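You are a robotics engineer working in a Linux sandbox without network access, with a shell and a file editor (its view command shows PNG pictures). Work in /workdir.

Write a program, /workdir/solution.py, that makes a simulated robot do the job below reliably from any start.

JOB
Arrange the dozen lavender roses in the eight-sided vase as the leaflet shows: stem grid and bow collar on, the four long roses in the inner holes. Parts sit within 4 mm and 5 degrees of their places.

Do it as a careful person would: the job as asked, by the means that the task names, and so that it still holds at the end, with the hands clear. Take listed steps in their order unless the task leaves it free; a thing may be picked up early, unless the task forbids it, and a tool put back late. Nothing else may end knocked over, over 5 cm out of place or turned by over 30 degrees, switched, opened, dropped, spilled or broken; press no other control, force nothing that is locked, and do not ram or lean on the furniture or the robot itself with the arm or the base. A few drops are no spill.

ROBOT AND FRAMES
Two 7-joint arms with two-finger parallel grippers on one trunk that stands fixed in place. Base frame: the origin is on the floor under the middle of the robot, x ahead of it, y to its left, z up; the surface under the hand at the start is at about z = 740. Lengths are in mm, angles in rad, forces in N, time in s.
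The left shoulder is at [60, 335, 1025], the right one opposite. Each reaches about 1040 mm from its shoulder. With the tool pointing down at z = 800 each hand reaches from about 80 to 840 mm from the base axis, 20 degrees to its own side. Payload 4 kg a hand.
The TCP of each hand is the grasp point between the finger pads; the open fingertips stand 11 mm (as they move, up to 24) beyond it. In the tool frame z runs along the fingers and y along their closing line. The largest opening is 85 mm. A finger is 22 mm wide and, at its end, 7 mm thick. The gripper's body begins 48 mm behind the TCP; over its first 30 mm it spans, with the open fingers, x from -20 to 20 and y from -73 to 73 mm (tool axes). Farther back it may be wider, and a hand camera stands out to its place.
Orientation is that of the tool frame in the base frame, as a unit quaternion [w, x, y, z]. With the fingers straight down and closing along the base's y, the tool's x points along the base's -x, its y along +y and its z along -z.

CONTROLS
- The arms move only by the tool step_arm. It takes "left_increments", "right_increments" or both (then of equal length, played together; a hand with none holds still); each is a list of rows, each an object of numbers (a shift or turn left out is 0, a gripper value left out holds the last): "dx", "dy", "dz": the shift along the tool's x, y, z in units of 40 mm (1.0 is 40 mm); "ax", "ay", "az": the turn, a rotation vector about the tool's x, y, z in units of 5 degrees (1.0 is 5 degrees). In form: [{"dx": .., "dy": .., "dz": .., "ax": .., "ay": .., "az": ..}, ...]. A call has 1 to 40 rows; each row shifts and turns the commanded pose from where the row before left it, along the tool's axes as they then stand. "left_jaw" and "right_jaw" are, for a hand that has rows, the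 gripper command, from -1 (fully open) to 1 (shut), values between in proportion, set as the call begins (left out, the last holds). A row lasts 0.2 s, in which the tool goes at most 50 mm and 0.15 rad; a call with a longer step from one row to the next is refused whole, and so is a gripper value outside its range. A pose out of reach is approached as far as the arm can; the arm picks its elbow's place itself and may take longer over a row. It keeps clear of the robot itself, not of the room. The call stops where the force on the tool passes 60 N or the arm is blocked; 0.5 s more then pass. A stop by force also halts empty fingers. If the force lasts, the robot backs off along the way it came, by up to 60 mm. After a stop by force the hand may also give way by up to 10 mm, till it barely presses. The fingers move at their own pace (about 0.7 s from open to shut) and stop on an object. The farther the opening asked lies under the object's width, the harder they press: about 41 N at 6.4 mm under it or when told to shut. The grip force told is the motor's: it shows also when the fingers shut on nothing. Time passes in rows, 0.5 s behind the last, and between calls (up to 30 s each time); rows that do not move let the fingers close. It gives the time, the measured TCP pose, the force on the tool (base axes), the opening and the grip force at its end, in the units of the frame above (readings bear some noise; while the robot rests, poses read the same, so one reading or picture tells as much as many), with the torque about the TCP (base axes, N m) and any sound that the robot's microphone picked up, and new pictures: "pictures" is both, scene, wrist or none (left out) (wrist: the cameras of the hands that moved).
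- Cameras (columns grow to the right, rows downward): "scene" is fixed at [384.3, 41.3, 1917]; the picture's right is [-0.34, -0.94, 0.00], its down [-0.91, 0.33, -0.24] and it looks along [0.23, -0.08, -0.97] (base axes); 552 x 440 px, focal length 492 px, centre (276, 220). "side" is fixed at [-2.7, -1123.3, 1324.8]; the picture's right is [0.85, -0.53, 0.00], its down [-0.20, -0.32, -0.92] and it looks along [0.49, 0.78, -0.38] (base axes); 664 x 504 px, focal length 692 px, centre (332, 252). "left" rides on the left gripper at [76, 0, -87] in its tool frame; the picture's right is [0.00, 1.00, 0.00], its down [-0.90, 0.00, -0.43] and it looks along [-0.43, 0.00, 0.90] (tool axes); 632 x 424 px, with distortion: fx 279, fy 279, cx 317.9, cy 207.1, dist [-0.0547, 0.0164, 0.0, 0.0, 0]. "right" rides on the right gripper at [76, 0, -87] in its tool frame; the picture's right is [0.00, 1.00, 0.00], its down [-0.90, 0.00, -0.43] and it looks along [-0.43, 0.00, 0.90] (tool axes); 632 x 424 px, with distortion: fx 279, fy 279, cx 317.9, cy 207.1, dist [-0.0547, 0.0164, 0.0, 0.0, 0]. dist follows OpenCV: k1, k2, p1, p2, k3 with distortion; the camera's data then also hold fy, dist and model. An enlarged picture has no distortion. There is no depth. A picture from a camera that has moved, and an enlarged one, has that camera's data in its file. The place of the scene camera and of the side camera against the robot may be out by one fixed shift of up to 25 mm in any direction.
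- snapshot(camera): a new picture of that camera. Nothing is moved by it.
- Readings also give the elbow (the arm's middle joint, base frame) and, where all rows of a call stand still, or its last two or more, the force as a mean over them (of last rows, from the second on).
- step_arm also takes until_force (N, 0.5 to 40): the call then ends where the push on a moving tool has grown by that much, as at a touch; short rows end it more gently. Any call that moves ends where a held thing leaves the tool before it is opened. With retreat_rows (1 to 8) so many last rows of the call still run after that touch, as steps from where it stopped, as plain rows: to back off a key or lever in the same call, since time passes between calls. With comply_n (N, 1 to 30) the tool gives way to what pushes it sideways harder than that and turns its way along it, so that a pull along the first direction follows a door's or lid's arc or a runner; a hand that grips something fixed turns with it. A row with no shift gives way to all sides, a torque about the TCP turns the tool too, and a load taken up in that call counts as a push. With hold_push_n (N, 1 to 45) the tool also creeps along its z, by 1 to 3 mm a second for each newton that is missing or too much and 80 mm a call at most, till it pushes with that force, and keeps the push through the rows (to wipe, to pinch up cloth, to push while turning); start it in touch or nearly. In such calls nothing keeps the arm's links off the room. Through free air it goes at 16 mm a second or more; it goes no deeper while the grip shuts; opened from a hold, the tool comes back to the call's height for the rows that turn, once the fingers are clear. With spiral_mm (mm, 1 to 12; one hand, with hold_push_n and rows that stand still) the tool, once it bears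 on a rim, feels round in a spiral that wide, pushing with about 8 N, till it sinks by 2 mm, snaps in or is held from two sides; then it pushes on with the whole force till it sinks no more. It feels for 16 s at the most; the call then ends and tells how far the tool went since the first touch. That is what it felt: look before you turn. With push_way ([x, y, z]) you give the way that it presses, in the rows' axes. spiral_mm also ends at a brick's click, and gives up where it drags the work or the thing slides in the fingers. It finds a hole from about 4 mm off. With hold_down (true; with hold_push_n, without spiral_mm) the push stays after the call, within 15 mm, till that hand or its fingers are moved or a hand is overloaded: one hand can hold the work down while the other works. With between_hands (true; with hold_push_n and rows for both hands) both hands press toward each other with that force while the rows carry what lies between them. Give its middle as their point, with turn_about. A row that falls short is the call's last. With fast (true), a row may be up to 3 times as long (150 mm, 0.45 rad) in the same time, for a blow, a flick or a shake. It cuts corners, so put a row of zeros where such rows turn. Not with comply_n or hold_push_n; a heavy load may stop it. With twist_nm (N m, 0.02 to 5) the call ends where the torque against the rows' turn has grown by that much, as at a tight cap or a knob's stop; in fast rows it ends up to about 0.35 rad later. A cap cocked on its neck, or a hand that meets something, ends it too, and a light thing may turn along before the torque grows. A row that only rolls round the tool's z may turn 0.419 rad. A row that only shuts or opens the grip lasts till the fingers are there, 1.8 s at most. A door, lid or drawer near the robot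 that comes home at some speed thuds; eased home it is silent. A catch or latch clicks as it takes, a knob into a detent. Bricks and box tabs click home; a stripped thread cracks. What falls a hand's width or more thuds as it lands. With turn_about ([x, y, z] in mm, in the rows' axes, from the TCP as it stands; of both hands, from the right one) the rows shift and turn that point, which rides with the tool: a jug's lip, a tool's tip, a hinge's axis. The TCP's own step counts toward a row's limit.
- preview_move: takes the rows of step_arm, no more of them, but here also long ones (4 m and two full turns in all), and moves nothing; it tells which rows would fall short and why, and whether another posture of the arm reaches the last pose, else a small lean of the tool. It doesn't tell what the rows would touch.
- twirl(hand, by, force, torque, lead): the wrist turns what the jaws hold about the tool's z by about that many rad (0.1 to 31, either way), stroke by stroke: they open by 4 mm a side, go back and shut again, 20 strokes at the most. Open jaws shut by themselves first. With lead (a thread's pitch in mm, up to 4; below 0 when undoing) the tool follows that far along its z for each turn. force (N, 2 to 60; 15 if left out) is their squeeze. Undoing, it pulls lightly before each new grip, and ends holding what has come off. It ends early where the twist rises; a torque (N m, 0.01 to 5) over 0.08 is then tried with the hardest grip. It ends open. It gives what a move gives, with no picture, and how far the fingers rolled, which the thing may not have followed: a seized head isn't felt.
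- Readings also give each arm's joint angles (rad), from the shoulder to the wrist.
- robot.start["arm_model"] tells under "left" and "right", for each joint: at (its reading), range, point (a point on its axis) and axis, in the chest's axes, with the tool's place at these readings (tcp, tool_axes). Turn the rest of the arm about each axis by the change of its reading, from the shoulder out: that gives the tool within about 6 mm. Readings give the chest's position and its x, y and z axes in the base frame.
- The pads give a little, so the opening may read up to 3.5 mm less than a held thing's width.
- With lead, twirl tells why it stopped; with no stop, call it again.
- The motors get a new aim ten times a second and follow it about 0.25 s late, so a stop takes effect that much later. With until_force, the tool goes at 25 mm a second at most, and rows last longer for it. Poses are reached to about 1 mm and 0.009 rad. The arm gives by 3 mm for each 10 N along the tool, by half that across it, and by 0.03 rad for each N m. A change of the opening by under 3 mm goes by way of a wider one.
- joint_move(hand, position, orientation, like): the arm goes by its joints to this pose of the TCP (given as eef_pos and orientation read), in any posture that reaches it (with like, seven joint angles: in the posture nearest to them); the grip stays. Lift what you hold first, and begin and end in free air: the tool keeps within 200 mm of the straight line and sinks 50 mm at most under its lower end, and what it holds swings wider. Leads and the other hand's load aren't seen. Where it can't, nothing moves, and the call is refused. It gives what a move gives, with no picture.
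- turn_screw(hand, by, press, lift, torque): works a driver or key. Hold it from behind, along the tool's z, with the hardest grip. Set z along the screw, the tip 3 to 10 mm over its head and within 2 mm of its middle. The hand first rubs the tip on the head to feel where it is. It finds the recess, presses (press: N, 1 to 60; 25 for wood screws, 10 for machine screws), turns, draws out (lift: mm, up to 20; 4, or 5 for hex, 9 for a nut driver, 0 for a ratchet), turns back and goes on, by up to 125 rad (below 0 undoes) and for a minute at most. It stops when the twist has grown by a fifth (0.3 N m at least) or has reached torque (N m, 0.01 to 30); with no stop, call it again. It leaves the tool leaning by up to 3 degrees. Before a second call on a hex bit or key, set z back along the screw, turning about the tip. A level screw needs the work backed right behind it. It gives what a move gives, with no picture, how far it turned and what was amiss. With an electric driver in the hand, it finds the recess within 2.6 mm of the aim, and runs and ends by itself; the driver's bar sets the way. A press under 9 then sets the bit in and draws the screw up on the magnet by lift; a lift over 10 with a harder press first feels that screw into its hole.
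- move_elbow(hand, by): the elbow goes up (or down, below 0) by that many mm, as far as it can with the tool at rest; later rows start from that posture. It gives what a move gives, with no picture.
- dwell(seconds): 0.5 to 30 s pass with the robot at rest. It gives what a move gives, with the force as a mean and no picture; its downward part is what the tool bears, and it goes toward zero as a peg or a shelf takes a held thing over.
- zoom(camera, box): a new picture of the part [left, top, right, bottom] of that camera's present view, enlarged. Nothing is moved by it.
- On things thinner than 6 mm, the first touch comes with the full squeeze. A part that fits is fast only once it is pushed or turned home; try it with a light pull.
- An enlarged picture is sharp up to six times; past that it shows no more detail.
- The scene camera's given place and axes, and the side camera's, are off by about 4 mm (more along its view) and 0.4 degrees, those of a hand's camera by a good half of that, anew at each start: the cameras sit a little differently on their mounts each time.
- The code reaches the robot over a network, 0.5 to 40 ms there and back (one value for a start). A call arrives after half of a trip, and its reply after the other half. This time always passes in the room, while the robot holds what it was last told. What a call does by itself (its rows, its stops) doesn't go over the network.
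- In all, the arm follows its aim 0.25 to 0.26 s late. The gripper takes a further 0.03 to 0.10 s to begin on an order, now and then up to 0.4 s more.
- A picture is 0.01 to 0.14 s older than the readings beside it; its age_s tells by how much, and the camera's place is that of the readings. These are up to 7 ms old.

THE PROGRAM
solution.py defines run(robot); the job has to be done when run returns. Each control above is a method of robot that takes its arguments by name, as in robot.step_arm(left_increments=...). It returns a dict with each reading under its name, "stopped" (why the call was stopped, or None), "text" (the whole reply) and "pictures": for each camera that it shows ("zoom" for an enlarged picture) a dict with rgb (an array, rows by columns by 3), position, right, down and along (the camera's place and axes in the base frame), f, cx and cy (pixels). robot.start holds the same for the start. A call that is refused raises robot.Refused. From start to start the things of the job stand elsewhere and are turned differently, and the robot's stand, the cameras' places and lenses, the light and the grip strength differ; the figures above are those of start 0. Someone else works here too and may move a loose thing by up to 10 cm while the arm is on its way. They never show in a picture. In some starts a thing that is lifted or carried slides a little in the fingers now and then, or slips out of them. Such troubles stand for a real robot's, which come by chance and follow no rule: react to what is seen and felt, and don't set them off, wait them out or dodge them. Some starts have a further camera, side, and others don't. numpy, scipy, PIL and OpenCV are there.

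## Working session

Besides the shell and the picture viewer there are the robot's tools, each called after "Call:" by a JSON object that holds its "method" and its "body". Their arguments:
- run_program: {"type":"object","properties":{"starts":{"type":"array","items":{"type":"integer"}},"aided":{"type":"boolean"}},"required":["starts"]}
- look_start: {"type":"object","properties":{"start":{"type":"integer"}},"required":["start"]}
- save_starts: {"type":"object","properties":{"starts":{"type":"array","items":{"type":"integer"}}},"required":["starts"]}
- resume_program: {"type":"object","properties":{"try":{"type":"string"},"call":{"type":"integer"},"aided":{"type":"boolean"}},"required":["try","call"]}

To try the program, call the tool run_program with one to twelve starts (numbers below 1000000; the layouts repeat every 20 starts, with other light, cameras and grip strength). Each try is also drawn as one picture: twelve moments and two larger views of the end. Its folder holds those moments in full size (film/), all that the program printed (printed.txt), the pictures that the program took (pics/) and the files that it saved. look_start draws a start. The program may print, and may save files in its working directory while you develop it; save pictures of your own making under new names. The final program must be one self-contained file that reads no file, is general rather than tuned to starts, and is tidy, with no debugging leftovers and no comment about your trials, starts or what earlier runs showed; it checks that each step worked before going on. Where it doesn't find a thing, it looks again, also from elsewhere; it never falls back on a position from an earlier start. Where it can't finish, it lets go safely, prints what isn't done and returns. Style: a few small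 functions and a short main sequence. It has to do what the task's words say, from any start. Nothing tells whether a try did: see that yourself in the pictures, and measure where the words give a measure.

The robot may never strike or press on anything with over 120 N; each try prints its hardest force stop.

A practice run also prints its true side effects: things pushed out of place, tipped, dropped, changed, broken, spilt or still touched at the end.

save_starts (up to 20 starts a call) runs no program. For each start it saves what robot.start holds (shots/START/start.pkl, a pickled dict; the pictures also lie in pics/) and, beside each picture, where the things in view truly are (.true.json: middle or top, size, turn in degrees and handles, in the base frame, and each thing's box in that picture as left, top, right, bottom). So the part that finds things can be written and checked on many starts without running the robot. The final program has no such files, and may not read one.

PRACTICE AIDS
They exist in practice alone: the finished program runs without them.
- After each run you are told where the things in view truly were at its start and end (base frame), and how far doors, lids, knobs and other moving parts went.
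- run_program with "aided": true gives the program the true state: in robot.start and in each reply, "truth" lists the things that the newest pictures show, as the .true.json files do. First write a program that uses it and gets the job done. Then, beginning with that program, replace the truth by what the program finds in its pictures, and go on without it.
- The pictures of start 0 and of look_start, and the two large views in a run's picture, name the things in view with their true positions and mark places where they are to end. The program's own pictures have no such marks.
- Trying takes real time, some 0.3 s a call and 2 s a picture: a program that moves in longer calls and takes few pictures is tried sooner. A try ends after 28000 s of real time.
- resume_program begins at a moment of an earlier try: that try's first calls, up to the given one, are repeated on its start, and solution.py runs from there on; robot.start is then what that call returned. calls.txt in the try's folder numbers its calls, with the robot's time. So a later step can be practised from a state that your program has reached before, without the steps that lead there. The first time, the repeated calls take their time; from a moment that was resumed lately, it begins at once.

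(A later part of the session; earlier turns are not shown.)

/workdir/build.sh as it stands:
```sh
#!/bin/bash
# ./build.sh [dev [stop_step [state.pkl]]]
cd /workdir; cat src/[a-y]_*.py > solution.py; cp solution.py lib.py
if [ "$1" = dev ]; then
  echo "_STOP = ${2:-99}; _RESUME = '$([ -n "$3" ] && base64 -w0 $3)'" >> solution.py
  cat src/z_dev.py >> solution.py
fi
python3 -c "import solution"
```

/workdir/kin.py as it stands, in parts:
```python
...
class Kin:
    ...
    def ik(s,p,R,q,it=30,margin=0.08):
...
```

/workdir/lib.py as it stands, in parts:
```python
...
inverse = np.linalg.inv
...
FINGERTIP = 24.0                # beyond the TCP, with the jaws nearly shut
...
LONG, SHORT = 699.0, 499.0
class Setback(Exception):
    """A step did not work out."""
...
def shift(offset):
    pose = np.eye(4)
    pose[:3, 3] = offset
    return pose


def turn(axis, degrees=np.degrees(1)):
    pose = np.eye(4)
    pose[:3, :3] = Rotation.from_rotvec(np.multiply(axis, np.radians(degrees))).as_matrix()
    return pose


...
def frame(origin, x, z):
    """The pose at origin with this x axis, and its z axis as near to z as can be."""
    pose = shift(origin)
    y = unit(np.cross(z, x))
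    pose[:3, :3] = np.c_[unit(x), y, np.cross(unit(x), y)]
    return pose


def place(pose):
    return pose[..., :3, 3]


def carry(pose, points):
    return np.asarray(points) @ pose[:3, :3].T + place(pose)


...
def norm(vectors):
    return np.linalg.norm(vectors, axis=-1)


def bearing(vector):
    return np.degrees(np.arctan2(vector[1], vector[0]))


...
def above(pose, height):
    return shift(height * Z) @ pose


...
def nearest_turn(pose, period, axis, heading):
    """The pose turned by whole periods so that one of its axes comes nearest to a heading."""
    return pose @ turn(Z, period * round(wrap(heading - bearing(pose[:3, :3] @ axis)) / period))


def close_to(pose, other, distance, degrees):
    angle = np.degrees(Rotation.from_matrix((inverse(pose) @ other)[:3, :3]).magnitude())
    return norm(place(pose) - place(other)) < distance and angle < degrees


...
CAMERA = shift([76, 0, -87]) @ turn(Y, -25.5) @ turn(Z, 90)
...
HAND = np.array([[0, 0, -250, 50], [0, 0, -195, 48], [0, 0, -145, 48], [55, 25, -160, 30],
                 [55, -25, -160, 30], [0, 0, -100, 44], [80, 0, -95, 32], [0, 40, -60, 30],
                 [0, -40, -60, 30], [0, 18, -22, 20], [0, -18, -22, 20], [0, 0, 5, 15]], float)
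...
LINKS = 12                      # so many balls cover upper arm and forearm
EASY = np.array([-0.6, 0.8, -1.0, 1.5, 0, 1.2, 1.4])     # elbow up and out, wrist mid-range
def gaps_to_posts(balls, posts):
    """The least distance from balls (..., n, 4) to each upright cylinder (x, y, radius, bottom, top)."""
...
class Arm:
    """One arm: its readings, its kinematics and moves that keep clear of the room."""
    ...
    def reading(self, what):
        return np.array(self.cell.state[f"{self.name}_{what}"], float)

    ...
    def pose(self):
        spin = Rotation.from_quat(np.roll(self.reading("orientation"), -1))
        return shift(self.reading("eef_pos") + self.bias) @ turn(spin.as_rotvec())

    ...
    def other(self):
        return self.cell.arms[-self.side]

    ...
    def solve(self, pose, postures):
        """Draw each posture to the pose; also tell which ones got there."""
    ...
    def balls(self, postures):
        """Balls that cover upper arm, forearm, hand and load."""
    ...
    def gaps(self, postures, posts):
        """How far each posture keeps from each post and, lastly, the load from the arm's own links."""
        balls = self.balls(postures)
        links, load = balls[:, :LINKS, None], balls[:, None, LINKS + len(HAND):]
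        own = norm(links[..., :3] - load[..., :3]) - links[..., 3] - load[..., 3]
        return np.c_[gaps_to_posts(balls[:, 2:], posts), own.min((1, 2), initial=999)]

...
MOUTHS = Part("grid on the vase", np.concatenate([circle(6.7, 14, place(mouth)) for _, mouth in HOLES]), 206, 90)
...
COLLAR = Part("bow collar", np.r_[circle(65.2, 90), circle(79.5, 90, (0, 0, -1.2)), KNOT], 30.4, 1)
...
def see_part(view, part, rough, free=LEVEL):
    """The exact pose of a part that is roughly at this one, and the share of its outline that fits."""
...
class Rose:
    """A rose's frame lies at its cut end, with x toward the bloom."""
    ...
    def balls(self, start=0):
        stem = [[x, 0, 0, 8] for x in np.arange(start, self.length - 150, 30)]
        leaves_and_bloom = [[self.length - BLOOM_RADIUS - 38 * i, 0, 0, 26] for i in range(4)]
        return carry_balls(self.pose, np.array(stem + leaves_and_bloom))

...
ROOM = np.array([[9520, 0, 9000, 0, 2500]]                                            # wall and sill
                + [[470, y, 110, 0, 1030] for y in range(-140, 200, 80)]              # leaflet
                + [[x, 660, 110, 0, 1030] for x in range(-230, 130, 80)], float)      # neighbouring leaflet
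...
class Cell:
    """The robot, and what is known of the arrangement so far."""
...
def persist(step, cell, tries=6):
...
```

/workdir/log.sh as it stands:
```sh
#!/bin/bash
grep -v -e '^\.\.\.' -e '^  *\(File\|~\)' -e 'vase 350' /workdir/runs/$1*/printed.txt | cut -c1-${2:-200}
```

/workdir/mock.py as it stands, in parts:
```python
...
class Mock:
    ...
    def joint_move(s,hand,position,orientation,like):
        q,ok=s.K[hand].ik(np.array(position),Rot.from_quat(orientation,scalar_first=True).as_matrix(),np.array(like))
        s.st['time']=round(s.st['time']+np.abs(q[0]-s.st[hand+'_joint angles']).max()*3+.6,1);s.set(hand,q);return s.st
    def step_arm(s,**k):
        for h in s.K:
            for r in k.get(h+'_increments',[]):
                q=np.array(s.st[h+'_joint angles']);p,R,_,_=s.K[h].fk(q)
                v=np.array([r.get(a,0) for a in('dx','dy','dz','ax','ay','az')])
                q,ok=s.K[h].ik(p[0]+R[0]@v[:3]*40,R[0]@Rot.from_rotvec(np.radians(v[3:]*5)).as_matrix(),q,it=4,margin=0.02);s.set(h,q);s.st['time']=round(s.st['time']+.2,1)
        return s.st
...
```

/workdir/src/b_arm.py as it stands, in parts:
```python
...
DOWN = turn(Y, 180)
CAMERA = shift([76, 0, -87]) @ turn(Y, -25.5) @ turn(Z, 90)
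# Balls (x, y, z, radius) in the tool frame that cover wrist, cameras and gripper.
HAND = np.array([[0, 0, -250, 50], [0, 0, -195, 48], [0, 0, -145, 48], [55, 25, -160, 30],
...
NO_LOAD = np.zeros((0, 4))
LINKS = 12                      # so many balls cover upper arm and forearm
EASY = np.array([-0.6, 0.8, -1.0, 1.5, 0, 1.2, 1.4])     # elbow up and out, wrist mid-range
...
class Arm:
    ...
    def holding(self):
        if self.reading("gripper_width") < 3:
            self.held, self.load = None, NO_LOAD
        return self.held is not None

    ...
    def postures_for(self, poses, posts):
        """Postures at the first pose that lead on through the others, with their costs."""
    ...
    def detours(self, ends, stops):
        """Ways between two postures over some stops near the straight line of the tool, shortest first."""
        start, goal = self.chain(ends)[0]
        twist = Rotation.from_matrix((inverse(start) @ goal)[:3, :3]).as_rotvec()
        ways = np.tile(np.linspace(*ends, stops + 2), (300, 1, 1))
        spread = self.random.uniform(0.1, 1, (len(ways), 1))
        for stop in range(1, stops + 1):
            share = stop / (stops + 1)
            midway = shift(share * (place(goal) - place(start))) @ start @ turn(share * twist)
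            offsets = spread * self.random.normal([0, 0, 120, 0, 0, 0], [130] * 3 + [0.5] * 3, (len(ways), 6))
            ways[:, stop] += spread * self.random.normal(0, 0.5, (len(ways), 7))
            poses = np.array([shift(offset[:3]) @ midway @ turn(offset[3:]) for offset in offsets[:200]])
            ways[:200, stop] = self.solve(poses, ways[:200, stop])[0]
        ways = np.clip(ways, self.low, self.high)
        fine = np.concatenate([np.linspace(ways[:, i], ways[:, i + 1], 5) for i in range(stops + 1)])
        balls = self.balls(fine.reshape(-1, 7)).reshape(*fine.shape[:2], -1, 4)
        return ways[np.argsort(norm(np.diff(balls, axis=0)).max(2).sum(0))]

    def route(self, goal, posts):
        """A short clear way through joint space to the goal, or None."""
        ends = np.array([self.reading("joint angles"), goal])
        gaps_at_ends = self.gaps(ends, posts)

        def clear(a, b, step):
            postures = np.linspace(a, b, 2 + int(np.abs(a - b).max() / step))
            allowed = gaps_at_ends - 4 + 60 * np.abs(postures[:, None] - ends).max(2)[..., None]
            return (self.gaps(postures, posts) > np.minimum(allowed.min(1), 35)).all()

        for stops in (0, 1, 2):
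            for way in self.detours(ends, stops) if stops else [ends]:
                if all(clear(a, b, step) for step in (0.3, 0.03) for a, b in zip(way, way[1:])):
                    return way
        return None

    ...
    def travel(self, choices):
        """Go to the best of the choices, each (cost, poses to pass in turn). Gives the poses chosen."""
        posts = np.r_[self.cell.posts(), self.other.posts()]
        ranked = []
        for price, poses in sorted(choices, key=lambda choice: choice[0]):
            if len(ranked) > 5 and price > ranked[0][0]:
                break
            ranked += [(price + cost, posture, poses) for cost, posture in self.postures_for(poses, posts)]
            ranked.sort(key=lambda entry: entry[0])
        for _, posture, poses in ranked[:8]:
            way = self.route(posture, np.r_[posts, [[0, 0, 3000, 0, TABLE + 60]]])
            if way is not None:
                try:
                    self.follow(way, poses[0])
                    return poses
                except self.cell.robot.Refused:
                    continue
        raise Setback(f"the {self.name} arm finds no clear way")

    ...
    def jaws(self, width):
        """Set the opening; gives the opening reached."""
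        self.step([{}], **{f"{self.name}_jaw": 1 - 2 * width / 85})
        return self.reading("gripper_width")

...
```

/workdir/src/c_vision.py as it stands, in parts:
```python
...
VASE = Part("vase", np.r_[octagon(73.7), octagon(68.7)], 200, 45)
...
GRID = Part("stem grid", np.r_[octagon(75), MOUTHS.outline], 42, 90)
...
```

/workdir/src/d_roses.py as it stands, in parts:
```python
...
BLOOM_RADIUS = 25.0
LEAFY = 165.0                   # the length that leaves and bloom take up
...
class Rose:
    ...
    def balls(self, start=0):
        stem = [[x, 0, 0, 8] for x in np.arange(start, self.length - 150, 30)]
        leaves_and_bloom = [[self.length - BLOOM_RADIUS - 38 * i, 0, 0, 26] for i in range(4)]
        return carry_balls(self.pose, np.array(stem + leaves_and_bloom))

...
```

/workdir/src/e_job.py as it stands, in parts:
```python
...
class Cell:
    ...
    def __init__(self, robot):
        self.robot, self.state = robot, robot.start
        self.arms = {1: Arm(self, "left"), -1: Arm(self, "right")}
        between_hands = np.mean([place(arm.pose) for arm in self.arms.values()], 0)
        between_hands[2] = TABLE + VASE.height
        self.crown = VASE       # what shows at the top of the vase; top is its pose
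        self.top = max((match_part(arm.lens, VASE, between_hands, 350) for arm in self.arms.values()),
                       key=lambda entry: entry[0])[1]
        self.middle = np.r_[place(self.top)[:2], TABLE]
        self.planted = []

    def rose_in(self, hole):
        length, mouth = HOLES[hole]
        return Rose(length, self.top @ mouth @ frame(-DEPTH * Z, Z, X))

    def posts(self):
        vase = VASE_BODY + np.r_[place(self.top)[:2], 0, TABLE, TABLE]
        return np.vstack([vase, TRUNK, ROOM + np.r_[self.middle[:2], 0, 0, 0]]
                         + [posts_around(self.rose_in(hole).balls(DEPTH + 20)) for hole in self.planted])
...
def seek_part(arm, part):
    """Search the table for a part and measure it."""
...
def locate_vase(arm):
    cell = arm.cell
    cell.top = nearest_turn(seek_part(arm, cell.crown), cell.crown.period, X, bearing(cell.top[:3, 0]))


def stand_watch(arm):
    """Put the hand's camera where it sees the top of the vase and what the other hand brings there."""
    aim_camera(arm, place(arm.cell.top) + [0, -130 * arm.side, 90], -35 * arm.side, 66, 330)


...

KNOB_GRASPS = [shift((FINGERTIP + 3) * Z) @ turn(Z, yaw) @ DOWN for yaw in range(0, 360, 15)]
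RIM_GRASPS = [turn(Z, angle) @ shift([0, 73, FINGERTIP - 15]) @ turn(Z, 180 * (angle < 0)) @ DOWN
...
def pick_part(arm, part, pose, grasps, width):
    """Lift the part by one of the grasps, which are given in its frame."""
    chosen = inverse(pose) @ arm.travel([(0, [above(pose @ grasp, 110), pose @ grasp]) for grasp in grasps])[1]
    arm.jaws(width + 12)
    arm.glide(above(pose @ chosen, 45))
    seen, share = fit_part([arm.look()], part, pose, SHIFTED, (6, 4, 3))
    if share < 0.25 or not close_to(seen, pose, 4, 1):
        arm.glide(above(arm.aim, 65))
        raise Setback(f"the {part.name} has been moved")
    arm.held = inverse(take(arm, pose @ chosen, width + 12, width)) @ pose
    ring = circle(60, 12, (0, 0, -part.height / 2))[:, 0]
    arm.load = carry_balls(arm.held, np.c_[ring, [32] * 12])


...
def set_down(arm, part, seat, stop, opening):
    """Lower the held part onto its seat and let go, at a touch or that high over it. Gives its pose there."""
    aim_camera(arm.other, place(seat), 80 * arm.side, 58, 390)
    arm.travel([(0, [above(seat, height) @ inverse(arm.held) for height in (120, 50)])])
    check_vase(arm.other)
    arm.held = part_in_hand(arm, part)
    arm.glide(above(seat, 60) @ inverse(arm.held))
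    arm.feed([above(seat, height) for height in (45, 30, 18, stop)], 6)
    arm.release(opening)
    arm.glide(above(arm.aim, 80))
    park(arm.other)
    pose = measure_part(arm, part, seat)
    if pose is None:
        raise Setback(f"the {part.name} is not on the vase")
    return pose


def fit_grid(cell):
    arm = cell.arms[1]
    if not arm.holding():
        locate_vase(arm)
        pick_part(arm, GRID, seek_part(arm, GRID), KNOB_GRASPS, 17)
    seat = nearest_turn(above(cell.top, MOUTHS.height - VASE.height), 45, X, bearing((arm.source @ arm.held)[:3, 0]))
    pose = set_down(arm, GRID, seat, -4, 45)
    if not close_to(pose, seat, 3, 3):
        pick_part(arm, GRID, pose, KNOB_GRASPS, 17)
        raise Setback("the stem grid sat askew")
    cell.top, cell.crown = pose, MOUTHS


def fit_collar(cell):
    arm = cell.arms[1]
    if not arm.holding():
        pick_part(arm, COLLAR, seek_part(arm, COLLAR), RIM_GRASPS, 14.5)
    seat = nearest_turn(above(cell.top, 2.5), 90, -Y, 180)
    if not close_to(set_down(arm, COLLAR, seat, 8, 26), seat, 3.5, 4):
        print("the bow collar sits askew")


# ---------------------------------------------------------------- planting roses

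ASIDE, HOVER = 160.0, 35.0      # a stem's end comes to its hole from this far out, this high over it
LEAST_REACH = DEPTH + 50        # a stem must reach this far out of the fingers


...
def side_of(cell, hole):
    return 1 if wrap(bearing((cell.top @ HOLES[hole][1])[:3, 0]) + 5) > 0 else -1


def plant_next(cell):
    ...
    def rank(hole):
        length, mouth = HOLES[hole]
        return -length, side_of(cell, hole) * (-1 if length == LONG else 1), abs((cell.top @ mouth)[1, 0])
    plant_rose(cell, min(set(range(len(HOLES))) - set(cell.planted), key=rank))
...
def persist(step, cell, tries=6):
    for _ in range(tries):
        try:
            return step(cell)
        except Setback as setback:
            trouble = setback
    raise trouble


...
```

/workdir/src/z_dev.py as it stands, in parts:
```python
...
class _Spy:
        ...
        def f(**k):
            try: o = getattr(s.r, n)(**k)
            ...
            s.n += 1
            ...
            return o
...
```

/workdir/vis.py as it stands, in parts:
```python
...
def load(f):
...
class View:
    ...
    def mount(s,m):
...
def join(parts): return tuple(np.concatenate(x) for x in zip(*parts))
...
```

```bash
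cd /workdir && ./log.sh 020 170 | grep -v -e match_part -e 'glide touch False' | sed -n '/step 2/,$p'
```

```text
===== 170/92 step 2 probe <[440.2 141.3 946.2] [4.8 0.  0. ]>
189/99 seek_rose right 499.00 -> (Rose499<[218.1 -40.6 743.5] [ 0.1 -2.5  0. ]> 305.00 0)
199/107 take right 19 6.30 -> <[522.7 -37.7 768.2] [   0.2   -2.6 -179.9]>
      TRUE short(468,-38,884 y-1 t88)
210/111 fit_part  grid on the vase -> (<[440.4 141.3 945.5] [4.8 0.  0. ]> 0.96)
      TRUE short(582,-34,1236 y110 t8)
210/112 held <[-299.5    0.    12. ] [  0.  -0. 180.]>
PROBE 11 (0, 0)
   P -10 False tip [-10.9  -0.5  -0.9] grip [294.1   0.2  -0.1] FT [-0.5 -0.2 -0.6  1.3  1.4 -1.5]
   P -25 False tip [-25.   -1.1  -0.4] grip [280.   -0.4   0.4] FT [-0.5 -0.7  0.7  1.5  6.   2.1]
   P -40 False tip [-40.3  -0.9  -0.3] grip [264.7  -0.5   0.8] FT [-0.8 -0.2  0.   1.7  8.2  2.3]
   P -60 False tip [-59.5  -1.1  -0.5] grip [245.5  -0.5   0.3] FT [-0.5 -0.8 -0.   0.7  5.9 -1.2]
   P -90 False tip [-89.8  -0.6  -0.3] grip [215.2   0.4   0.7] FT [-1.6 -0.3  0.3 -0.3  4.4 -2.8]
   P -130 False tip [-130.    -0.5   -0.4] grip [175.    0.2   0.4] FT [-0.7 -0.6  0.1 -1.3  4.9 -1.9]
   P -170 False tip [-170.9   -0.4   -0.7] grip [134.1   0.2   0.1] FT [-0.9 -0.7  1.   3.3  1.2 -1.4]
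   P -200 True tip [-189.5   -0.3   -2.8] grip [115.5   0.9  -0.5] FT [-0.2 -0.3  0.3 -0.7 11.1 -2.1]
268/137 fit_part  grid on the vase -> (<[440.1 141.3 945.5] [4.8 0.  0. ]> 0.96)
      TRUE short(582,-34,1230 y111 t8)
268/138 held <[-299.5   -0.    13.2] [  0.    0.1 180. ]>
PROBE 11 (0, 2)
   P -10 False tip [-10.9  -0.2   0.5] grip [294.1  -0.2   2. ] FT [-0.2 -0.1 -1.  -1.6  7.3  4.6]
   P -25 False tip [-26.1  -0.1   0.6] grip [278.9  -0.1   2.1] FT [-0.5 -0.2  0.2 -0.5  7.8  3.4]
   P -40 False tip [-40.3  -0.4   0.5] grip [264.6  -0.7   1.8] FT [-0.3 -0.6 -0.6 -3.4  6.1  0.7]
   P -60 False tip [-59.4   0.1   0.4] grip [245.6   0.1   1.9] FT [ 0.  -0.4 -0.8  0.6  5.3  0.1]
   P -90 False tip [-90.   -0.1  -0.5] grip [215.   -0.1   1. ] FT [-0.1 -0.9 -0.7 -3.6  3.2 -1.4]
   P -130 False tip [-129.1    0.4    0.6] grip [175.9   0.4   2.1] FT [ 0.2 -0.4 -0.7 -3.6 11.1 -3.3]
   P -170 False tip [-170.     0.6    0.2] grip [135.    0.6   1.7] FT [ 0.2 -0.8 -1.   0.1  3.3  3. ]
   P -200 True tip [-189.8    0.5    1. ] grip [115.2   0.7   1.6] FT [ 0.6  0.2 -0.3 -0.9 17.5 -2.4]
326/163 fit_part  grid on the vase -> (<[440.2 141.2 945.5] [4.8 0.  0. ]> 0.97)
326/164 held <[-299.5   -0.    15. ] [  0.    0.5 180. ]>
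PROBE 11 (0, -2)
   P -10 False tip [-10.4   0.6  -2. ] grip [294.6   0.6  -2. ] FT [ -0.4  -1.   -0.6  -0.5 -14.   -0. ]
   P -25 False tip [-25.4   0.7  -2.4] grip [279.6   0.5  -1.5] FT [-1.1  0.1 -0.5 -2.6 -5.1 -0.3]
   P -40 False tip [-39.6   0.5  -1.9] grip [265.4   0.3  -1. ] FT [ 0.2 -0.6  0.  -0.2 -2.6 -1.2]
   P -60 False tip [-60.1   0.6  -2. ] grip [244.9  -0.1  -1. ] FT [-0.6 -1.7  1.  -3.5 -3.   2.1]
   P -90 False tip [-90.1  -0.7  -2.6] grip [214.9  -1.1  -1.4] FT [ 0.5 -1.   0.3 -2.5 -1.1  4.6]
   P -130 False tip [-129.3   -0.2   -2. ] grip [175.7  -0.9  -1. ] FT [-1.5 -1.1 -0.1 -2.2  0.   2.1]
   P -170 False tip [-168.8    0.4   -2. ] grip [136.2   0.2  -1.1] FT [-0.2 -0.7 -0.6  0.7 -2.   0.8]
   P -200 True tip [-189.3    0.3   -2.9] grip [115.7   0.1  -0.5] FT [ 0.5 -0.7 -1.  -2.  10.8  2.2]
384/189 fit_part  grid on the vase -> (<[440.2 141.2 945.5] [4.8 0.  0. ]> 0.96)
384/190 held <[-299.5   -0.    15.3] [  0.    0.5 180. ]>
PROBE 11 (2, 0)
   P -10 False tip [-8.5  2.  -0.5] grip [296.5   2.4   0.4] FT [-0.1  0.1 -0.7 -4.1 -4.5 -4.9]
   P -25 False tip [-24.9   1.7  -0.4] grip [280.1   1.5   0.5] FT [ -0.6   0.2  -2.   -4.9 -10.4  -3.7]
   P -40 False tip [-39.8   2.   -0.3] grip [265.2   2.7   0.8] FT [-0.2 -0.4 -0.5 -4.5 -1.4 -8.2]
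   P -60 False tip [-58.4   2.   -0.7] grip [246.6   2.2   1.1] FT [-0.5  0.7 -0.6 -5.6 -0.2 -5.5]
   P -90 False tip [-89.6   1.6  -0.6] grip [215.4   2.4   0.5] FT [-0.7  0.5 -1.2 -6.2 -7.2 -7.1]
   P -130 False tip [-129.4    1.     1.1] grip [175.6   1.3   1.3] FT [-0.2 -0.3 -0.  -2.4  5.7 -0.1]
   P -170 False tip [-169.3    1.     1.3] grip [135.7   1.3   1.5] FT [-0.6 -0.1 -0.4 -2.2  3.6 -5.7]
   P -200 True tip [-189.6    0.7    1.6] grip [115.4   1.6   1.7] FT [  0.8   0.3   0.3  -2.3   7.8 -11.6]
442/215 fit_part  grid on the vase -> (<[440.2 141.2 945.5] [4.8 0.  0. ]> 0.96)
442/216 held <[-299.5   -0.    16.3] [  0.    0.7 180. ]>
PROBE 11 (-2, 0)
   P -10 False tip [-10.5  -0.9   0.5] grip [294.4  -1.1   0.2] FT [-1.1 -0.4 -0.3  4.9  5.2  9.9]
   P -25 False tip [-24.4  -0.8   1.2] grip [280.6  -1.1   0.9] FT [-0.9 -0.5  0.2 -1.6  2.9 12.8]
   P -40 False tip [-39.7  -1.    0.8] grip [265.3  -1.9   0.6] FT [-1.6 -1.   0.1  1.6  2.8 10.8]
   P -60 False tip [-60.1  -1.1   0.6] grip [244.9  -2.    0.4] FT [-0.3 -1.3  0.8  4.1  0.  13. ]
   P -90 False tip [-90.2  -0.9   1.2] grip [214.8  -2.   -0.3] FT [ 0.1 -0.3 -0.3  3.9 -2.5 11.8]
   P -130 False tip [-129.9   -1.1    0.6] grip [175.1  -1.3   0.2] FT [-0.6 -0.7  0.3  5.4  1.4 11.4]
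   P -170 False tip [-169.    -0.8    0.3] grip [136.   -1.5  -0.9] FT [-1.  -1.5 -0.3  3.  -3.1  9.9]
   P -200 True tip [-189.3   -1.    -1.1] grip [115.7  -1.7  -0.7] FT [ 0.  -1.6  0.3  1.   1.4 15.6]
500/241 fit_part  grid on the vase -> (<[441.2 141.2 945.6] [4.8 0.  0. ]> 0.96)
      TRUE short(556,-79,1229 y117 t8)
500/242 held <[-299.5   -0.    15. ] [  0.    0.7 180. ]>
PROBE 10 (0, 0)
   P -10 False tip [-9.8 -1.1  0.4] grip [295.2  -0.3  -0.1] FT [-0.1  0.7 -1.1  1.2  2.7 -1.3]
   P -25 False tip [-24.9  -1.7  -0.1] grip [280.1  -0.5  -0.4] FT [-0.   1.1 -0.6 -1.8 -3.2 -1.9]
   P -40 False tip [-39.4  -1.1   0.3] grip [265.6  -0.2  -0.5] FT [-0.5  0.4 -1.4  2.9 -1.8  1.3]
   P -60 False tip [-59.9  -1.5   0.1] grip [245.1  -0.8  -0.4] FT [ 0.   0.  -1.6  0.4 -0.5 -3.1]
   P -90 False tip [-90.   -0.7  -0.1] grip [215.    0.5   0.3] FT [ 0.2  0.1 -0.7  2.4  1.7 -2.9]
   P -130 False tip [-129.7    0.2   -0.6] grip [175.3   0.4  -0.9] FT [  0.7   0.8  -1.6  -2.4  -2.1 -12.9]
   P -170 False tip [-168.8    0.4   -0.8] grip [136.2  -0.1  -1.5] FT [-0.4  1.9 -1.5  2.  -1.1 -8.3]
   P -200 True tip [-189.2    0.4   -2.8] grip [115.8   0.1  -1.4] FT [  0.2   1.4  -1.4   1.6  12.7 -12.3]
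557/266 fit_part  grid on the vase -> (<[440.9 141.5 945.6] [4.8 0.  0. ]> 0.96)
      TRUE short(556,-76,1228 y117 t7)
557/267 held <[-299.5   -0.    13.3] [  0.    0.5 180. ]>
mounts [('left', array([-0.3, -1.4, -1.3]), '<[-1.  -0.1  2.9] [ 0.  -0.1  0.2]>'), ('right', array([ 0. ,  0. , -0.7]), '<[-2.5  1.7 -1.6] [-0.1  0.1  0.2]>')] real 632 
END eight(441,143,840 y-86 t0) stem (441,142,938 y-86 t0) bow c(630,140,755 y90 t0) long (596,512,754 y180 t88) long (596,423,754 y180 t88) long (596,-143,754 y180 t88) l
```

```bash
cd /workdir
./log.sh 018_start0 170 | grep -v match_part | tail -14; ./log.sh 020 170 | grep -v -e match_part -e 'glide touch False' | sed -n '1,/step 2/p' | grep -v 'fit_part  stem' ; cat t5.py | head -30
```

```text
132/74 fit_part  bow collar -> (<[725.4 -11.6 770. ] [89.9  0.   0. ]> 0.94)
141/79 fit_part  bow collar -> (<[726.2  -8.9 771.7] [89.9  0.   0. ]> 0.80)
    144/80 glide touch False [715.8  61.2 779.4] left [-0.2  0.3  0.4] F [ 0.4 -0.3  0.8] w 26.7
148/83 take left 26.50 14.50 -> <[715.9  61.3 779.9] [  7.5   0.  179.9]>
      TRUE bow c(727,-14,888 y87 t2)
150/84 !!!!! SETBACK the left arm finds no clear way
151/85 !!!!! SETBACK the left arm finds no clear way
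152/86 !!!!! SETBACK the left arm finds no clear way
153/87 !!!!! SETBACK the left arm finds no clear way
154/88 !!!!! SETBACK the left arm finds no clear way
155/89 !!!!! SETBACK the left arm finds no clear way
GAVE UP the left arm finds no clear way
mounts [('left', array([2.2, 1.2, 1.1]), '<[-2.3  0.4 -4. ] [-0.4  0.3 -0.1]>'), ('right', array([ 0.,  0., -1.]), '<[-1.8  2.6 -2.7] [-0.   0.   0.1]>')] real 187 cpu 21
END eight(550,-10,840 y-68 t0) stem (551,-10,938 y-68 t0) bow c(727,-13,888 y87 t3) long (696,362,754 y180 t88) long (696,273,754 y180 t88) long (696,-293,754 y180 t88) l
===== 0/0 step 0 calibrate <[439.  143.9 940. ] [6. 0. 0.]>
      TRUE ribbo(380,796,853 y180 t0)
      TRUE folde(463,-408,775 y-90 t0)
===== 95/46 step 1 fit_grid <[439.  143.9 940. ] [6. 0. 0.]>
107/53 fit_part  vase -> (<[647.1 114.1 933.8] [33.3  0.   0. ]> 0.26)
107/53 fit_part  vase -> (<[648.  113.9 935.4] [34.6  0.   0. ]> 0.29)
107/53 fit_part  vase -> (<[646.  111.9 942.8] [30.7  0.   0. ]> 0.22)
112/57 fit_part  vase -> (<[440.5 142.6 938.7] [4.5 0.  0. ]> 0.86)
112/57 fit_part  vase -> (<[440.5 142.6 938.7] [4.5 0.  0. ]> 0.87)
112/57 fit_part  vase -> (<[440.5 142.6 938.7] [4.6 0.  0. ]> 0.87)
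134/71 take left 29 17 -> <[291.9 139.4 808.9] [-172.3   -0.1  180. ]>
      TRUE stem (291,141,905 y-66 t0)
136/72 !!!!! SETBACK the left arm finds no clear way
152/79 fit_part  vase -> (<[439.9 140.7 940.3] [4.5 0.  0. ]> 0.71)
      TRUE stem (442,145,1057 y-84 t0)
152/81 part_in_hand left stem grid -> <[ 0.2  0.4 27.5] [ 163.2    0.1 -179.9]>
    160/86 glide touch True [440.4 140.3 972.9] left [ 0.  -0.8  4.7] F [-0.5  1.  -3.5] w 16.4
      TRUE stem (440,142,938 y-85 t0)
===== 170/92 step 2 probe <[440.2 141.3 946.2] [4.8 0.  0. ]>
from lib import *
from mock import Mock
import json
np.set_printoptions(precision=1,suppress=True,linewidth=200)
def truth(n): return json.load(open(f'shots/{n}/pics/000_scene.true.json'))['things']
V={n:[t for t in truth(n) if 'vase' in t['name']][0] for n in range(20)}
print({n:v['centre'][:2] for n,v in V.items()})
for xy in ([441,-10],[441,143],[550,-10],[550,143]):
    c=Cell(Mock(5));c.top=shift([*xy,946]);c.middle=np.r_[xy,740.]
    for arm in c.arms.values():
        print(xy,arm.name)
        for tilt in (60,68):
          for dist in (320,380):
            row=[]
            for h in (5,15,25,35,45,55):
                p=shift(place(c.top)+[0,-130*arm.side,90])@turn(Z,-h*arm.side)@turn(Y,-tilt)@DOWN@shift(-dist*Z)@inverse(CAMERA)
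                r=arm.postures_for([p],c.posts()); row.append(r[0][0] if r else np.nan)
            print('  ',tilt,dist,np.array(row))
```

```bash
cd /workdir && nproc && cat > sim.py <<'EOF'
"""kinematic dry run with fake vision: python3 sim.py first last [seed]"""
import os; os.environ['OMP_NUM_THREADS']=os.environ['OPENBLAS_NUM_THREADS']='1'
import sys,json,time,traceback,numpy as np,lib,cv2
cv2.setNumThreads(1)
from lib import *
from mock import Mock
np.set_printoptions(precision=2,suppress=True,linewidth=200)
def truth(n): return json.load(open(f'shots/{n}/pics/000_scene.true.json'))['things']
class World(Mock):
    def __init__(s,n,seed):
        Mock.__init__(s,n); T=truth(n); r=np.random.default_rng([seed,n]); s.cell=None
        v=[t for t in T if 'vase' in t['name']][0]; s.v=np.r_[v['centre'][:2],0.]
        s.P={'vase':shift(s.v+940*Z)@turn(Z,v['yaw']),'stem grid':shift(s.v+[-158,0,782])@turn(Z,-68),'bow collar':shift(s.v+[180,0,770.4])@turn(Z,90)}
        s.R=[Rose(SHORT,shift(s.v+[-232,y*k,743.5])@turn(Y,-2.5)) for y in(118,178,238,328) for k in(1,-1)]+[Rose(LONG,shift(s.v+[496,y*k,743.5])@turn(Z,180)@turn(Y,-1.8)) for y in(283,372) for k in(1,-1)]
        if seed:
            for k,sg in(('stem grid',-1),('bow collar',1)): s.P[k]=shift([sg*r.uniform(0,50),r.uniform(-45,45),0])@s.P[k]@turn(Z,r.normal(0,8))
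            s.P['vase']=shift(np.r_[r.uniform(-25,25,2),0])@s.P['vase']@turn(Z,r.uniform(-22,22))
            for R in s.R:
                if r.random()<.3: R.pose=shift(np.r_[r.uniform(-90,90),r.uniform(-25,25),0])@R.pose
        s.hold={'left':None,'right':None}
    def step_arm(s,**k):
        st=Mock.step_arm(s,**k); st['stopped']=None
        for h in s.hold:
            if h+'_jaw' in k:
                arm=s.cell.arms[1 if h=='left' else -1]; w=(1-k[h+'_jaw'])*42.5; p=place(arm.pose)
                if w<1 and not s.hold[h]:
                    c=[(norm(p-place(s.P['stem grid'])-27*Z),'stem grid',17),(abs(norm(p-place(s.P['bow collar']))-73),'bow collar',14.3)]+[(norm(carry(inverse(R.pose),p)[1:])-20,i,6.2) for i,R in enumerate(s.R)]
                    d,o,ww=min(c,key=lambda e:e[0])
                    if d<10: w=ww; s.hold[h]=(o,inverse(arm.pose)@s.get(o))
                elif s.hold[h]: s.sync(); s.hold[h]=None
                st[h+'_gripper_width']=w
            if h+'_increments' in k and 'until_force' in k and s.hold[h] and isinstance(s.hold[h][0],int):
                s.sync()
                if place(s.R[s.hold[h][0]].pose)[2]<762: st['stopped']='as was asked'
        return st
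    def joint_move(s,**k): s.st['stopped']=None; return Mock.joint_move(s,**k)
    def get(s,o): return s.P[o] if isinstance(o,str) else s.R[o].pose
    def sync(s):
        s.cell.state=s.st
        for h,e in s.hold.items():
            if e:
                p=s.cell.arms[1 if h=='left' else -1].pose@e[1]
                if isinstance(e[0],str): s.P[e[0]]=p
                else: s.R[e[0]].pose=p
    def part(s,part):
        s.sync(); n='stem grid' if part is MOUTHS else part.name; p=s.P[n].copy()
        if n!='vase' and p[2,3]>900 and not any(e and e[0]==n for e in s.hold.values()): p[2,3]=946 if n=='stem grid' else 948.5; s.P[n]=p
        return p
class FV:
    def __init__(s,pose): s.pose=s.given=pose
def dry(a,hook=None):
    n,seed=a; W=World(n,seed); lib.match_part=match_part; c=W.cell=lib.Cell(W); log=[]
    lib.Arm.look=lambda self,*a,**k: FV(self.pose@CAMERA)
    lib.match_part=lambda v,part,near,span:(.7,W.part(part))
    lib.see_part=lambda v,part,rough,*a:(W.part(part) if part is COLLAR else nearest_turn(W.part(part),part.period,X,bearing(rough[:,0])),.9)
    lib.fit_part=lambda v,part,rough,*a:lib.see_part(v,part,rough)
    lib.fit_mount=lambda v,g:(np.eye(4),g[0],0)
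    lib.find_roses=lambda v,m:[R for R in W.R if abs(R.pose[2,0])<.3]
    lib.trace_stem=lambda v,plane,*a:plane
    lib.stem_shows=lambda *a:True
    if hook: hook(W,c)
    t0=time.process_time()
    for i,step in enumerate(lib.STEPS):
        def g(c):
            try: return step(c)
            except Setback as e:
                log.append(f"{i}:{str(e)[4:30]}@"+'>'.join(f.name for f in traceback.extract_tb(e.__traceback__)[-3:-1])); raise
        try: lib.persist(g,c)
        except Setback: log.append('GAVE UP'); break
    return f"{n}/{seed} {W.v[:2]} t={W.st['time']} cpu={time.process_time()-t0:.0f} "+' | '.join(f'{e} x{log.count(e)}' for e in dict.fromkeys(log))
if __name__=='__main__':
    from multiprocessing import Pool
    with Pool(maxtasksperchild=1) as p:
        for r in p.imap(dry,[(int(n),int(s)) for s in sys.argv[2].split(',') for n in sys.argv[1].split(',')]): print(r,flush=True)
EOF
./build.sh; time python3 sim.py 0,1,3,4,5,8,12,11 0
```

```text
2
0/0 [550. -10.] t=147.3 cpu=23 2:left arm falls short@pick_part>take x1 | 2:left arm finds no clear wa@fit_collar>set_down x5 | GAVE UP x1
1/0 [441. 143.] t=429.5 cpu=46 6:right arm falls short@plant_rose>insert_rose x1 | 6:se is not to be found@plant_rose>pick_rose x5 | GAVE UP x1
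3/0 [500.  90.] t=308.1 cpu=32 7:right arm finds no clear w@plant_rose>insert_rose x6 | GAVE UP x1
4/0 [550.  90.] t=313.8 cpu=35 7:right arm finds no clear w@plant_rose>insert_rose x6 | GAVE UP x1
5/0 [450.  40.] t=292.6 cpu=37 1:left arm finds no clear wa@fit_grid>set_down x1 | 7:right arm finds no clear w@plant_rose>insert_rose x6 | GAVE UP x1
8/0 [450.  90.] t=311.1 cpu=37 1:left arm finds no clear wa@fit_grid>set_down x2 | 7:right arm finds no clear w@plant_rose>insert_rose x6 | GAVE UP x1
12/0 [450. -10.] t=313.4 cpu=33 7:right arm finds no clear w@plant_rose>insert_rose x6 | GAVE UP x1
11/0 [455.  40.] t=579.0 cpu=46 1:left arm finds no clear wa@fit_grid>set_down x1
real	3m0.307s
user	4m53.945s
sys	0m0.610s
```

```bash
cd /workdir && cat > why.py <<'EOF'
from sim import *
from collections import Counter
def names(arm):
    c=arm.cell; n=len(c.posts()); return ['vase']*3+['trunk']*3+['wall']+['leaf']*(len(ROOM)-1)+['rose']*(n-6-len(ROOM))+['o%d'%i for i in range(len(arm.other.posts()))]+['own']
def explain(arm,choices):
    posts=np.r_[arm.cell.posts(),arm.other.posts()]; N=names(arm); q0=arm.reading('joint angles'); g=arm.gaps(q0[None],posts)[0]
    print('now',q0,place(arm.pose),N[g.argmin()],g.min().round(),'other',place(arm.other.pose),arm.other.reading('joint angles'))
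    for price,poses in choices[:14]:
        first,good=arm.solve(poses[0],np.clip(arm.random.normal(EASY,1,(300,7)),arm.low,arm.high)); first=last=first[good&(first[:,1]>0)&(first[:,5]>0)]; why=['ok']*len(first)
        for k,pose in enumerate(poses):
            if not len(last): break
            q,good=arm.solve(pose,last); B=arm.balls(q); G=arm.gaps(q,posts) if k==0 else gaps_to_posts(B[:,2:LINKS+len(HAND)-3],posts)
            for i in range(len(q)):
                if why[i]=='ok':
                    if not good[i]: why[i]=f'{k}ik{np.minimum(q[i]-arm.low,arm.high-q[i]).argmin()}'
                    elif G[i].min()<8:
                        j=G[i].argmin(); b=-1 if j==len(posts) else np.argmin([gaps_to_posts(B[i,m:m+1],posts[j:j+1])[0] for m in range(B.shape[1] if k==0 else 21)]); why[i]=f'{k}{N[j]}-b{b}'
                    elif np.abs(q[i]-last[i]).max()>1: why[i]=f'{k}jump'
            last=q
        ok=[q for q,w in zip(first,why) if w=='ok']
        print('  ',round(price,1),place(poses[0]).round(),Counter(why).most_common(4),ok[0] if ok else '')
def hook(W,c):
    t=lib.Arm.travel
    def travel(arm,choices):
        try: return t(arm,choices)
        except Setback:
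            print('planted',c.planted,[f.name for f in traceback.extract_stack()[-4:-1]]); explain(arm,choices); raise SystemExit
    lib.Arm.travel=travel
if __name__=='__main__': print(dry((int(sys.argv[1]),int(sys.argv[2])),hook))
EOF
(python3 why.py 0 0 > /tmp/a; python3 why.py 8 0 >> /tmp/a) & python3 why.py 3 0; wait; cat /tmp/a; python3 -c "
from lib import *; from mock import Mock
c=Cell(Mock(0)); print(c.arms[1].low,c.arms[1].high)"
```

```text
planted [2, 1, 0, 3] ['plant_next', 'plant_rose', 'insert_rose']
now [ 0.22  0.66 -0.22  1.44  0.18  1.02 -0.48] [ 566.56 -148.    897.67] vase 94.0 other [ 346.67   67.36 1153.43] [-0.82  0.54 -2.33  1.97  1.    1.19  2.04]
   3.1 [ 502.  -49. 1284.] [('1rose-b19', 195)] 
   3.0 [ 484.  -60. 1283.] [('1rose-b19', 202)] 
   2.8 [ 465.  -69. 1283.] [('1rose-b19', 230)] 
   2.6 [ 445.  -75. 1283.] [('1rose-b19', 214)] 
   2.4 [ 424.  -79. 1283.] [('1rose-b19', 226)] 
   2.3 [ 404.  -80. 1283.] [('1rose-b19', 200)] 
   2.1 [ 383.  -79. 1283.] [('1rose-b19', 213)] 
   1.9 [ 362.  -75. 1282.] [('2o22-b20', 148), ('1ik2', 9)] 
   1.7 [ 342.  -69. 1282.] [('1o17-b20', 65)] 
   1.6 [ 323.  -60. 1282.] [] 
   1.4 [ 306.  -49. 1282.] [] 
   1.2 [ 289.  -36. 1282.] [] 
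   1.0 [ 275.  -21. 1282.] [] 
planted [] ['g', 'fit_collar', 'set_down']
now [ 0.01  0.84 -0.77  0.71  0.26  1.39  0.99] [ 686.1    56.13 1082.08] vase 22.0 other [ 511.82 -226.56 1122.63] [-0.45  0.31 -0.43  1.42 -0.44  1.37 -1.63]
   0 [ 568.  -81. 1077.] [] 
planted [] ['g', 'fit_grid', 'set_down']
now [-0.14  0.53 -1.33  1.99  0.59  1.09  1.57] [292.  90. 939.] vase -5.0 other [ 340.05 -100.44 1120.13] [-0.83  0.77 -2.27  1.95  0.82  1.21  2.66]
   0 [ 450.   90. 1093.] [('ok', 199)] [-0.04  0.54 -1.07  1.25  0.47  1.61  2.08]
[-2.95433 -2.09911 -2.95433  0.13491 -2.95433 -1.94204 -2.95433] [2.95433 2.09911 2.95433 2.43073 2.95433 1.94204 2.95433]
```

```bash
cd /workdir && python3 - <<'EOF'
s=open('src/b_arm.py').read()
a=s.index('# Balls (x, y'); b=s.index('LINKS = 12')
s=s[:a]+'''# Balls (x, y, z, radius) in the tool frame that cover wrist, cameras and the shut gripper, fingers last.
HAND = np.array([[0, 0, -250, 50], [0, 0, -195, 48], [0, 0, -145, 48], [55, 25, -160, 30], [55, -25, -160, 30],
                 [0, 0, -100, 44], [80, 0, -95, 32], [0, 48, -66, 20], [0, -48, -66, 20], [0, 32, -46, 18],
                 [0, -32, -46, 18], [0, 18, -24, 18], [0, -18, -24, 18], [0, 0, 5, 15]], float)
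OPEN_FINGERS = np.array([[0, y, z, 18] for y in (58, -58) for z in (-5, -45, -85)], float)
'''+s[b:]
s=s.replace('NO_LOAD','OPEN_FINGERS')
a=s.index('        ways = np.tile(np.linspace(*ends'); b=s.index('        ways = np.clip(ways')
s=s[:a]+'''        shares = np.sort(np.c_[np.tile([0, 1], (300, 1)), self.random.random((300, stops))])
        ways = ends[0] + shares[..., None] * (ends[1] - ends[0])
        spread = self.random.uniform(0.1, 1, (len(ways), 1))
        for stop in range(1, stops + 1):
            offsets = spread * self.random.normal([0, 0, 150, 0, 0, 0], [130] * 3 + [0.5] * 3, (len(ways), 6))
            poses = [shift(share * (place(goal) - place(start)) + offset[:3]) @ start @ turn(share * twist + offset[3:])
                     for share, offset in zip(shares[:200, stop], offsets)]
            ways[:, stop] += spread * self.random.normal(0, 0.5, (len(ways), 7))
            ways[:200, stop] = self.solve(np.array(poses), ways[:200, stop])[0]
'''+s[b:]
s=s.replace('for stops in (0, 1, 2):','for stops in (0, 1, 2, 3):')
open('src/b_arm.py','w').write(s)
s=open('src/d_roses.py').read()
s=s.replace('[[self.length - BLOOM_RADIUS - 38 * i, 0, 0, 26] for i in range(4)]','[[self.length - back, 0, 0, min(26, LEAFY - back)] for back in range(25, 150, 30)]')
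open('src/d_roses.py','w').write(s)
m=open('mock.py').read()
m=m.replace("q,ok=s.K[h].ik(p[0]+R[0]@v[:3]*40,R[0]@Rot.from_rotvec(np.radians(v[3:]*5)).as_matrix(),q,it=4,margin=0.02)","P=np.eye(4);P[:3,3]=p[0]+R[0]@v[:3]*40;P[:3,:3]=R[0]@Rot.from_rotvec(np.radians(v[3:]*5)).as_matrix();q,ok=s.cell.arms[1 if h=='left' else -1].solve(P,q[None])")
m=m.replace("q,ok=s.K[hand].ik(np.array(position),Rot.from_quat(orientation,scalar_first=True).as_matrix(),np.array(like))","q=np.array([like])")
open('mock.py','w').write(m)
EOF
./build.sh; cat > t5.py <<'EOF'
from sim import *
for xy in ([441,-10],[441,143],[550,-10],[550,143]):
    c=Cell(Mock(5));c.top=shift([*xy,946])@turn(Z,22.5);c.middle=np.r_[xy,740.];c.planted=list(range(12))
    for arm in c.arms.values():
        for back in (280,320):
            row=[]
            for tilt,z in ((66,230),(58,280)):
              for y in (-20,10,40):
                p=shift(place(c.top)+[-back,y*arm.side,z])@turn(Z,-28*arm.side)@turn(Y,-tilt)@DOWN@turn(Z,90)@inverse(CAMERA)
                r=arm.postures_for([p],c.posts()); row.append(r[0][0] if r else np.nan)
            print(xy,arm.name[0],back,np.array(row).round(1))
EOF
python3 t5.py
```

```text
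[441, -10] l 280 [2.7 2.4 1.9 1.8 1.8 1.6]
[441, -10] l 320 [nan nan nan nan nan 2.6]
[441, -10] r 280 [2.4 2.2 1.7 1.7 2.  1.7]
[441, -10] r 320 [nan nan 2.7 nan nan 2.2]
[441, 143] l 280 [2.2 2.3 2.  2.2 2.3 2. ]
[441, 143] l 320 [1.4 1.5 1.8 1.3 1.4 1.7]
[441, 143] r 280 [2.  2.1 2.1 2.1 2.1 1.6]
[441, 143] r 320 [2.5 3.  nan 1.7 2.  2.3]
[550, -10] l 280 [1.7 1.7 1.5 1.8 1.8 1.3]
[550, -10] l 320 [0.9 0.9 1.  0.9 0.8 0.9]
[550, -10] r 280 [1.6 1.7 1.6 1.7 1.7 1.5]
[550, -10] r 320 [0.9 1.  1.2 0.8 0.8 1. ]
[550, 143] l 280 [2.  2.2 1.9 2.  2.2 1.8]
[550, 143] l 320 [1.3 1.4 1.4 1.2 1.2 1.3]
[550, 143] r 280 [1.9 1.9 1.5 2.1 2.1 1.6]
[550, 143] r 320 [1.2 1.1 1.  1.2 1.1 1. ]
```

```bash
cd /workdir && python3 - <<'EOF'
s=open('src/b_arm.py').read()
s=s.replace('''        ranked = []
        for price, poses in sorted(choices, key=lambda choice: choice[0]):
''','''        whims = self.cell.setbacks * self.random.random(len(choices))       # a new attempt goes another way
        choices, ranked = [(price + whim, poses) for (price, poses), whim in zip(choices, whims)], []
        for price, poses in sorted(choices, key=lambda choice: choice[0]):
''')
open('src/b_arm.py','w').write(s)
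s=open('src/e_job.py').read()
s=s.replace('''        self.planted = []

''','''        self.planted = []
        self.setbacks = 0       # in the present step

    def lead_arm(self):
        """The arm that holds something; else the arms take turns as setbacks mount."""
        turn_of = self.arms[1 if self.setbacks % 4 < 2 else -1]
        return turn_of.other if turn_of.other.holding() else turn_of

''',1)
s=s.replace("[0, -130 * arm.side, 90], -35 * arm.side, 66, 330)","[-42, -156 * arm.side, 106], -38 * arm.side, 66, 330)")
a=s.index('KNOB_GRASPS = '); b=s.index('    arm.jaws(width + 12)')
s=s[:a]+'''# Each grasp: its cost and its pose in the part's frame. On the rim, the camera is on the side of the bow.
KNOB_GRASPS = [(0, shift((FINGERTIP + 3) * Z) @ turn(Z, yaw) @ DOWN) for yaw in range(0, 360, 15)]
RIM_GRASPS = [(abs(abs(angle) - 60) / 30,
               turn(Z, angle) @ shift([0, 73, FINGERTIP - 10]) @ turn(Z, 180 * (angle < 0)) @ DOWN)
              for angle in np.arange(-127.5, 130, 15)]


def pick_part(arm, part, pose, seat, grasps, width):
    """Lift the part by a grasp that also serves at its seat."""
    choices = [(cost + later, [above(pose @ grasp, 110), pose @ grasp]) for cost, grasp in grasps
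               for later, _ in arm.postures_for([above(seat @ grasp, 100)], arm.cell.posts())[:1]]
    chosen = inverse(pose) @ arm.travel(choices)[1]
'''+s[b:]
s=s.replace("for height in (120, 50)])])","for height in (100, 50)])])")
a=s.index('def fit_grid'); b=s.index('# ---------------------------------------------------------------- planting')
s=s[:a]+'''def fit_grid(cell):
    def seat_for(grid):
        return nearest_turn(above(cell.top, MOUTHS.height - VASE.height), 45, X, bearing(grid[:, 0]))

    arm = cell.lead_arm()
    if not arm.holding():
        locate_vase(arm)
        grid = seek_part(arm, GRID)
        pick_part(arm, GRID, grid, seat_for(grid), KNOB_GRASPS, 17)
    seat = seat_for(arm.source @ arm.held)
    grid = set_down(arm, GRID, seat, -4, 45)
    if not close_to(grid, seat, 3, 3):
        pick_part(arm, GRID, grid, seat, KNOB_GRASPS, 17)
        raise Setback("the stem grid sat askew")
    cell.top, cell.crown = grid, MOUTHS


def fit_collar(cell):
    arm = cell.lead_arm()
    seat = nearest_turn(above(cell.top, 2.5), 90, -Y, 180)
    if not arm.holding():
        pick_part(arm, COLLAR, seek_part(arm, COLLAR), seat, RIM_GRASPS, 14.5)
    if not close_to(set_down(arm, COLLAR, seat, 4, 26), seat, 3.5, 4):
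        print("the bow collar sits askew")


'''+s[b:]
s=s.replace('''        return -length, side_of(cell, hole) * (-1 if length == LONG else 1), abs((cell.top @ mouth)[1, 0])''','''        ahead, aside = (cell.top @ mouth)[:2, 0]
        return -length, side_of(cell, hole) * (-1 if length == LONG else 1), abs(aside) - 0.2 * ahead''')
s=s.replace("    for _ in range(tries):\n        try:\n            return step(cell)","    for cell.setbacks in range(tries):\n        try:\n            return step(cell)")
open('src/e_job.py','w').write(s)
EOF
./build.sh; time python3 sim.py 0,1,3,4,5,8,12,11 0
```

```text
0/0 [550. -10.] t=645.0 cpu=64 2:left arm finds no clear wa@fit_collar>pick_part x2
1/0 [441. 143.] t=436.5 cpu=48 6:right arm falls short@plant_rose>insert_rose x1 | 6:se is not to be found@plant_rose>pick_rose x5 | GAVE UP x1
3/0 [500.  90.] t=623.3 cpu=65 
4/0 [550.  90.] t=625.1 cpu=68 
5/0 [450.  40.] t=597.4 cpu=79 
8/0 [450.  90.] t=610.3 cpu=78 
12/0 [450. -10.] t=598.4 cpu=61 
11/0 [455.  40.] t=603.3 cpu=56 
real	4m40.366s
user	8m43.543s
sys	0m0.847s
```

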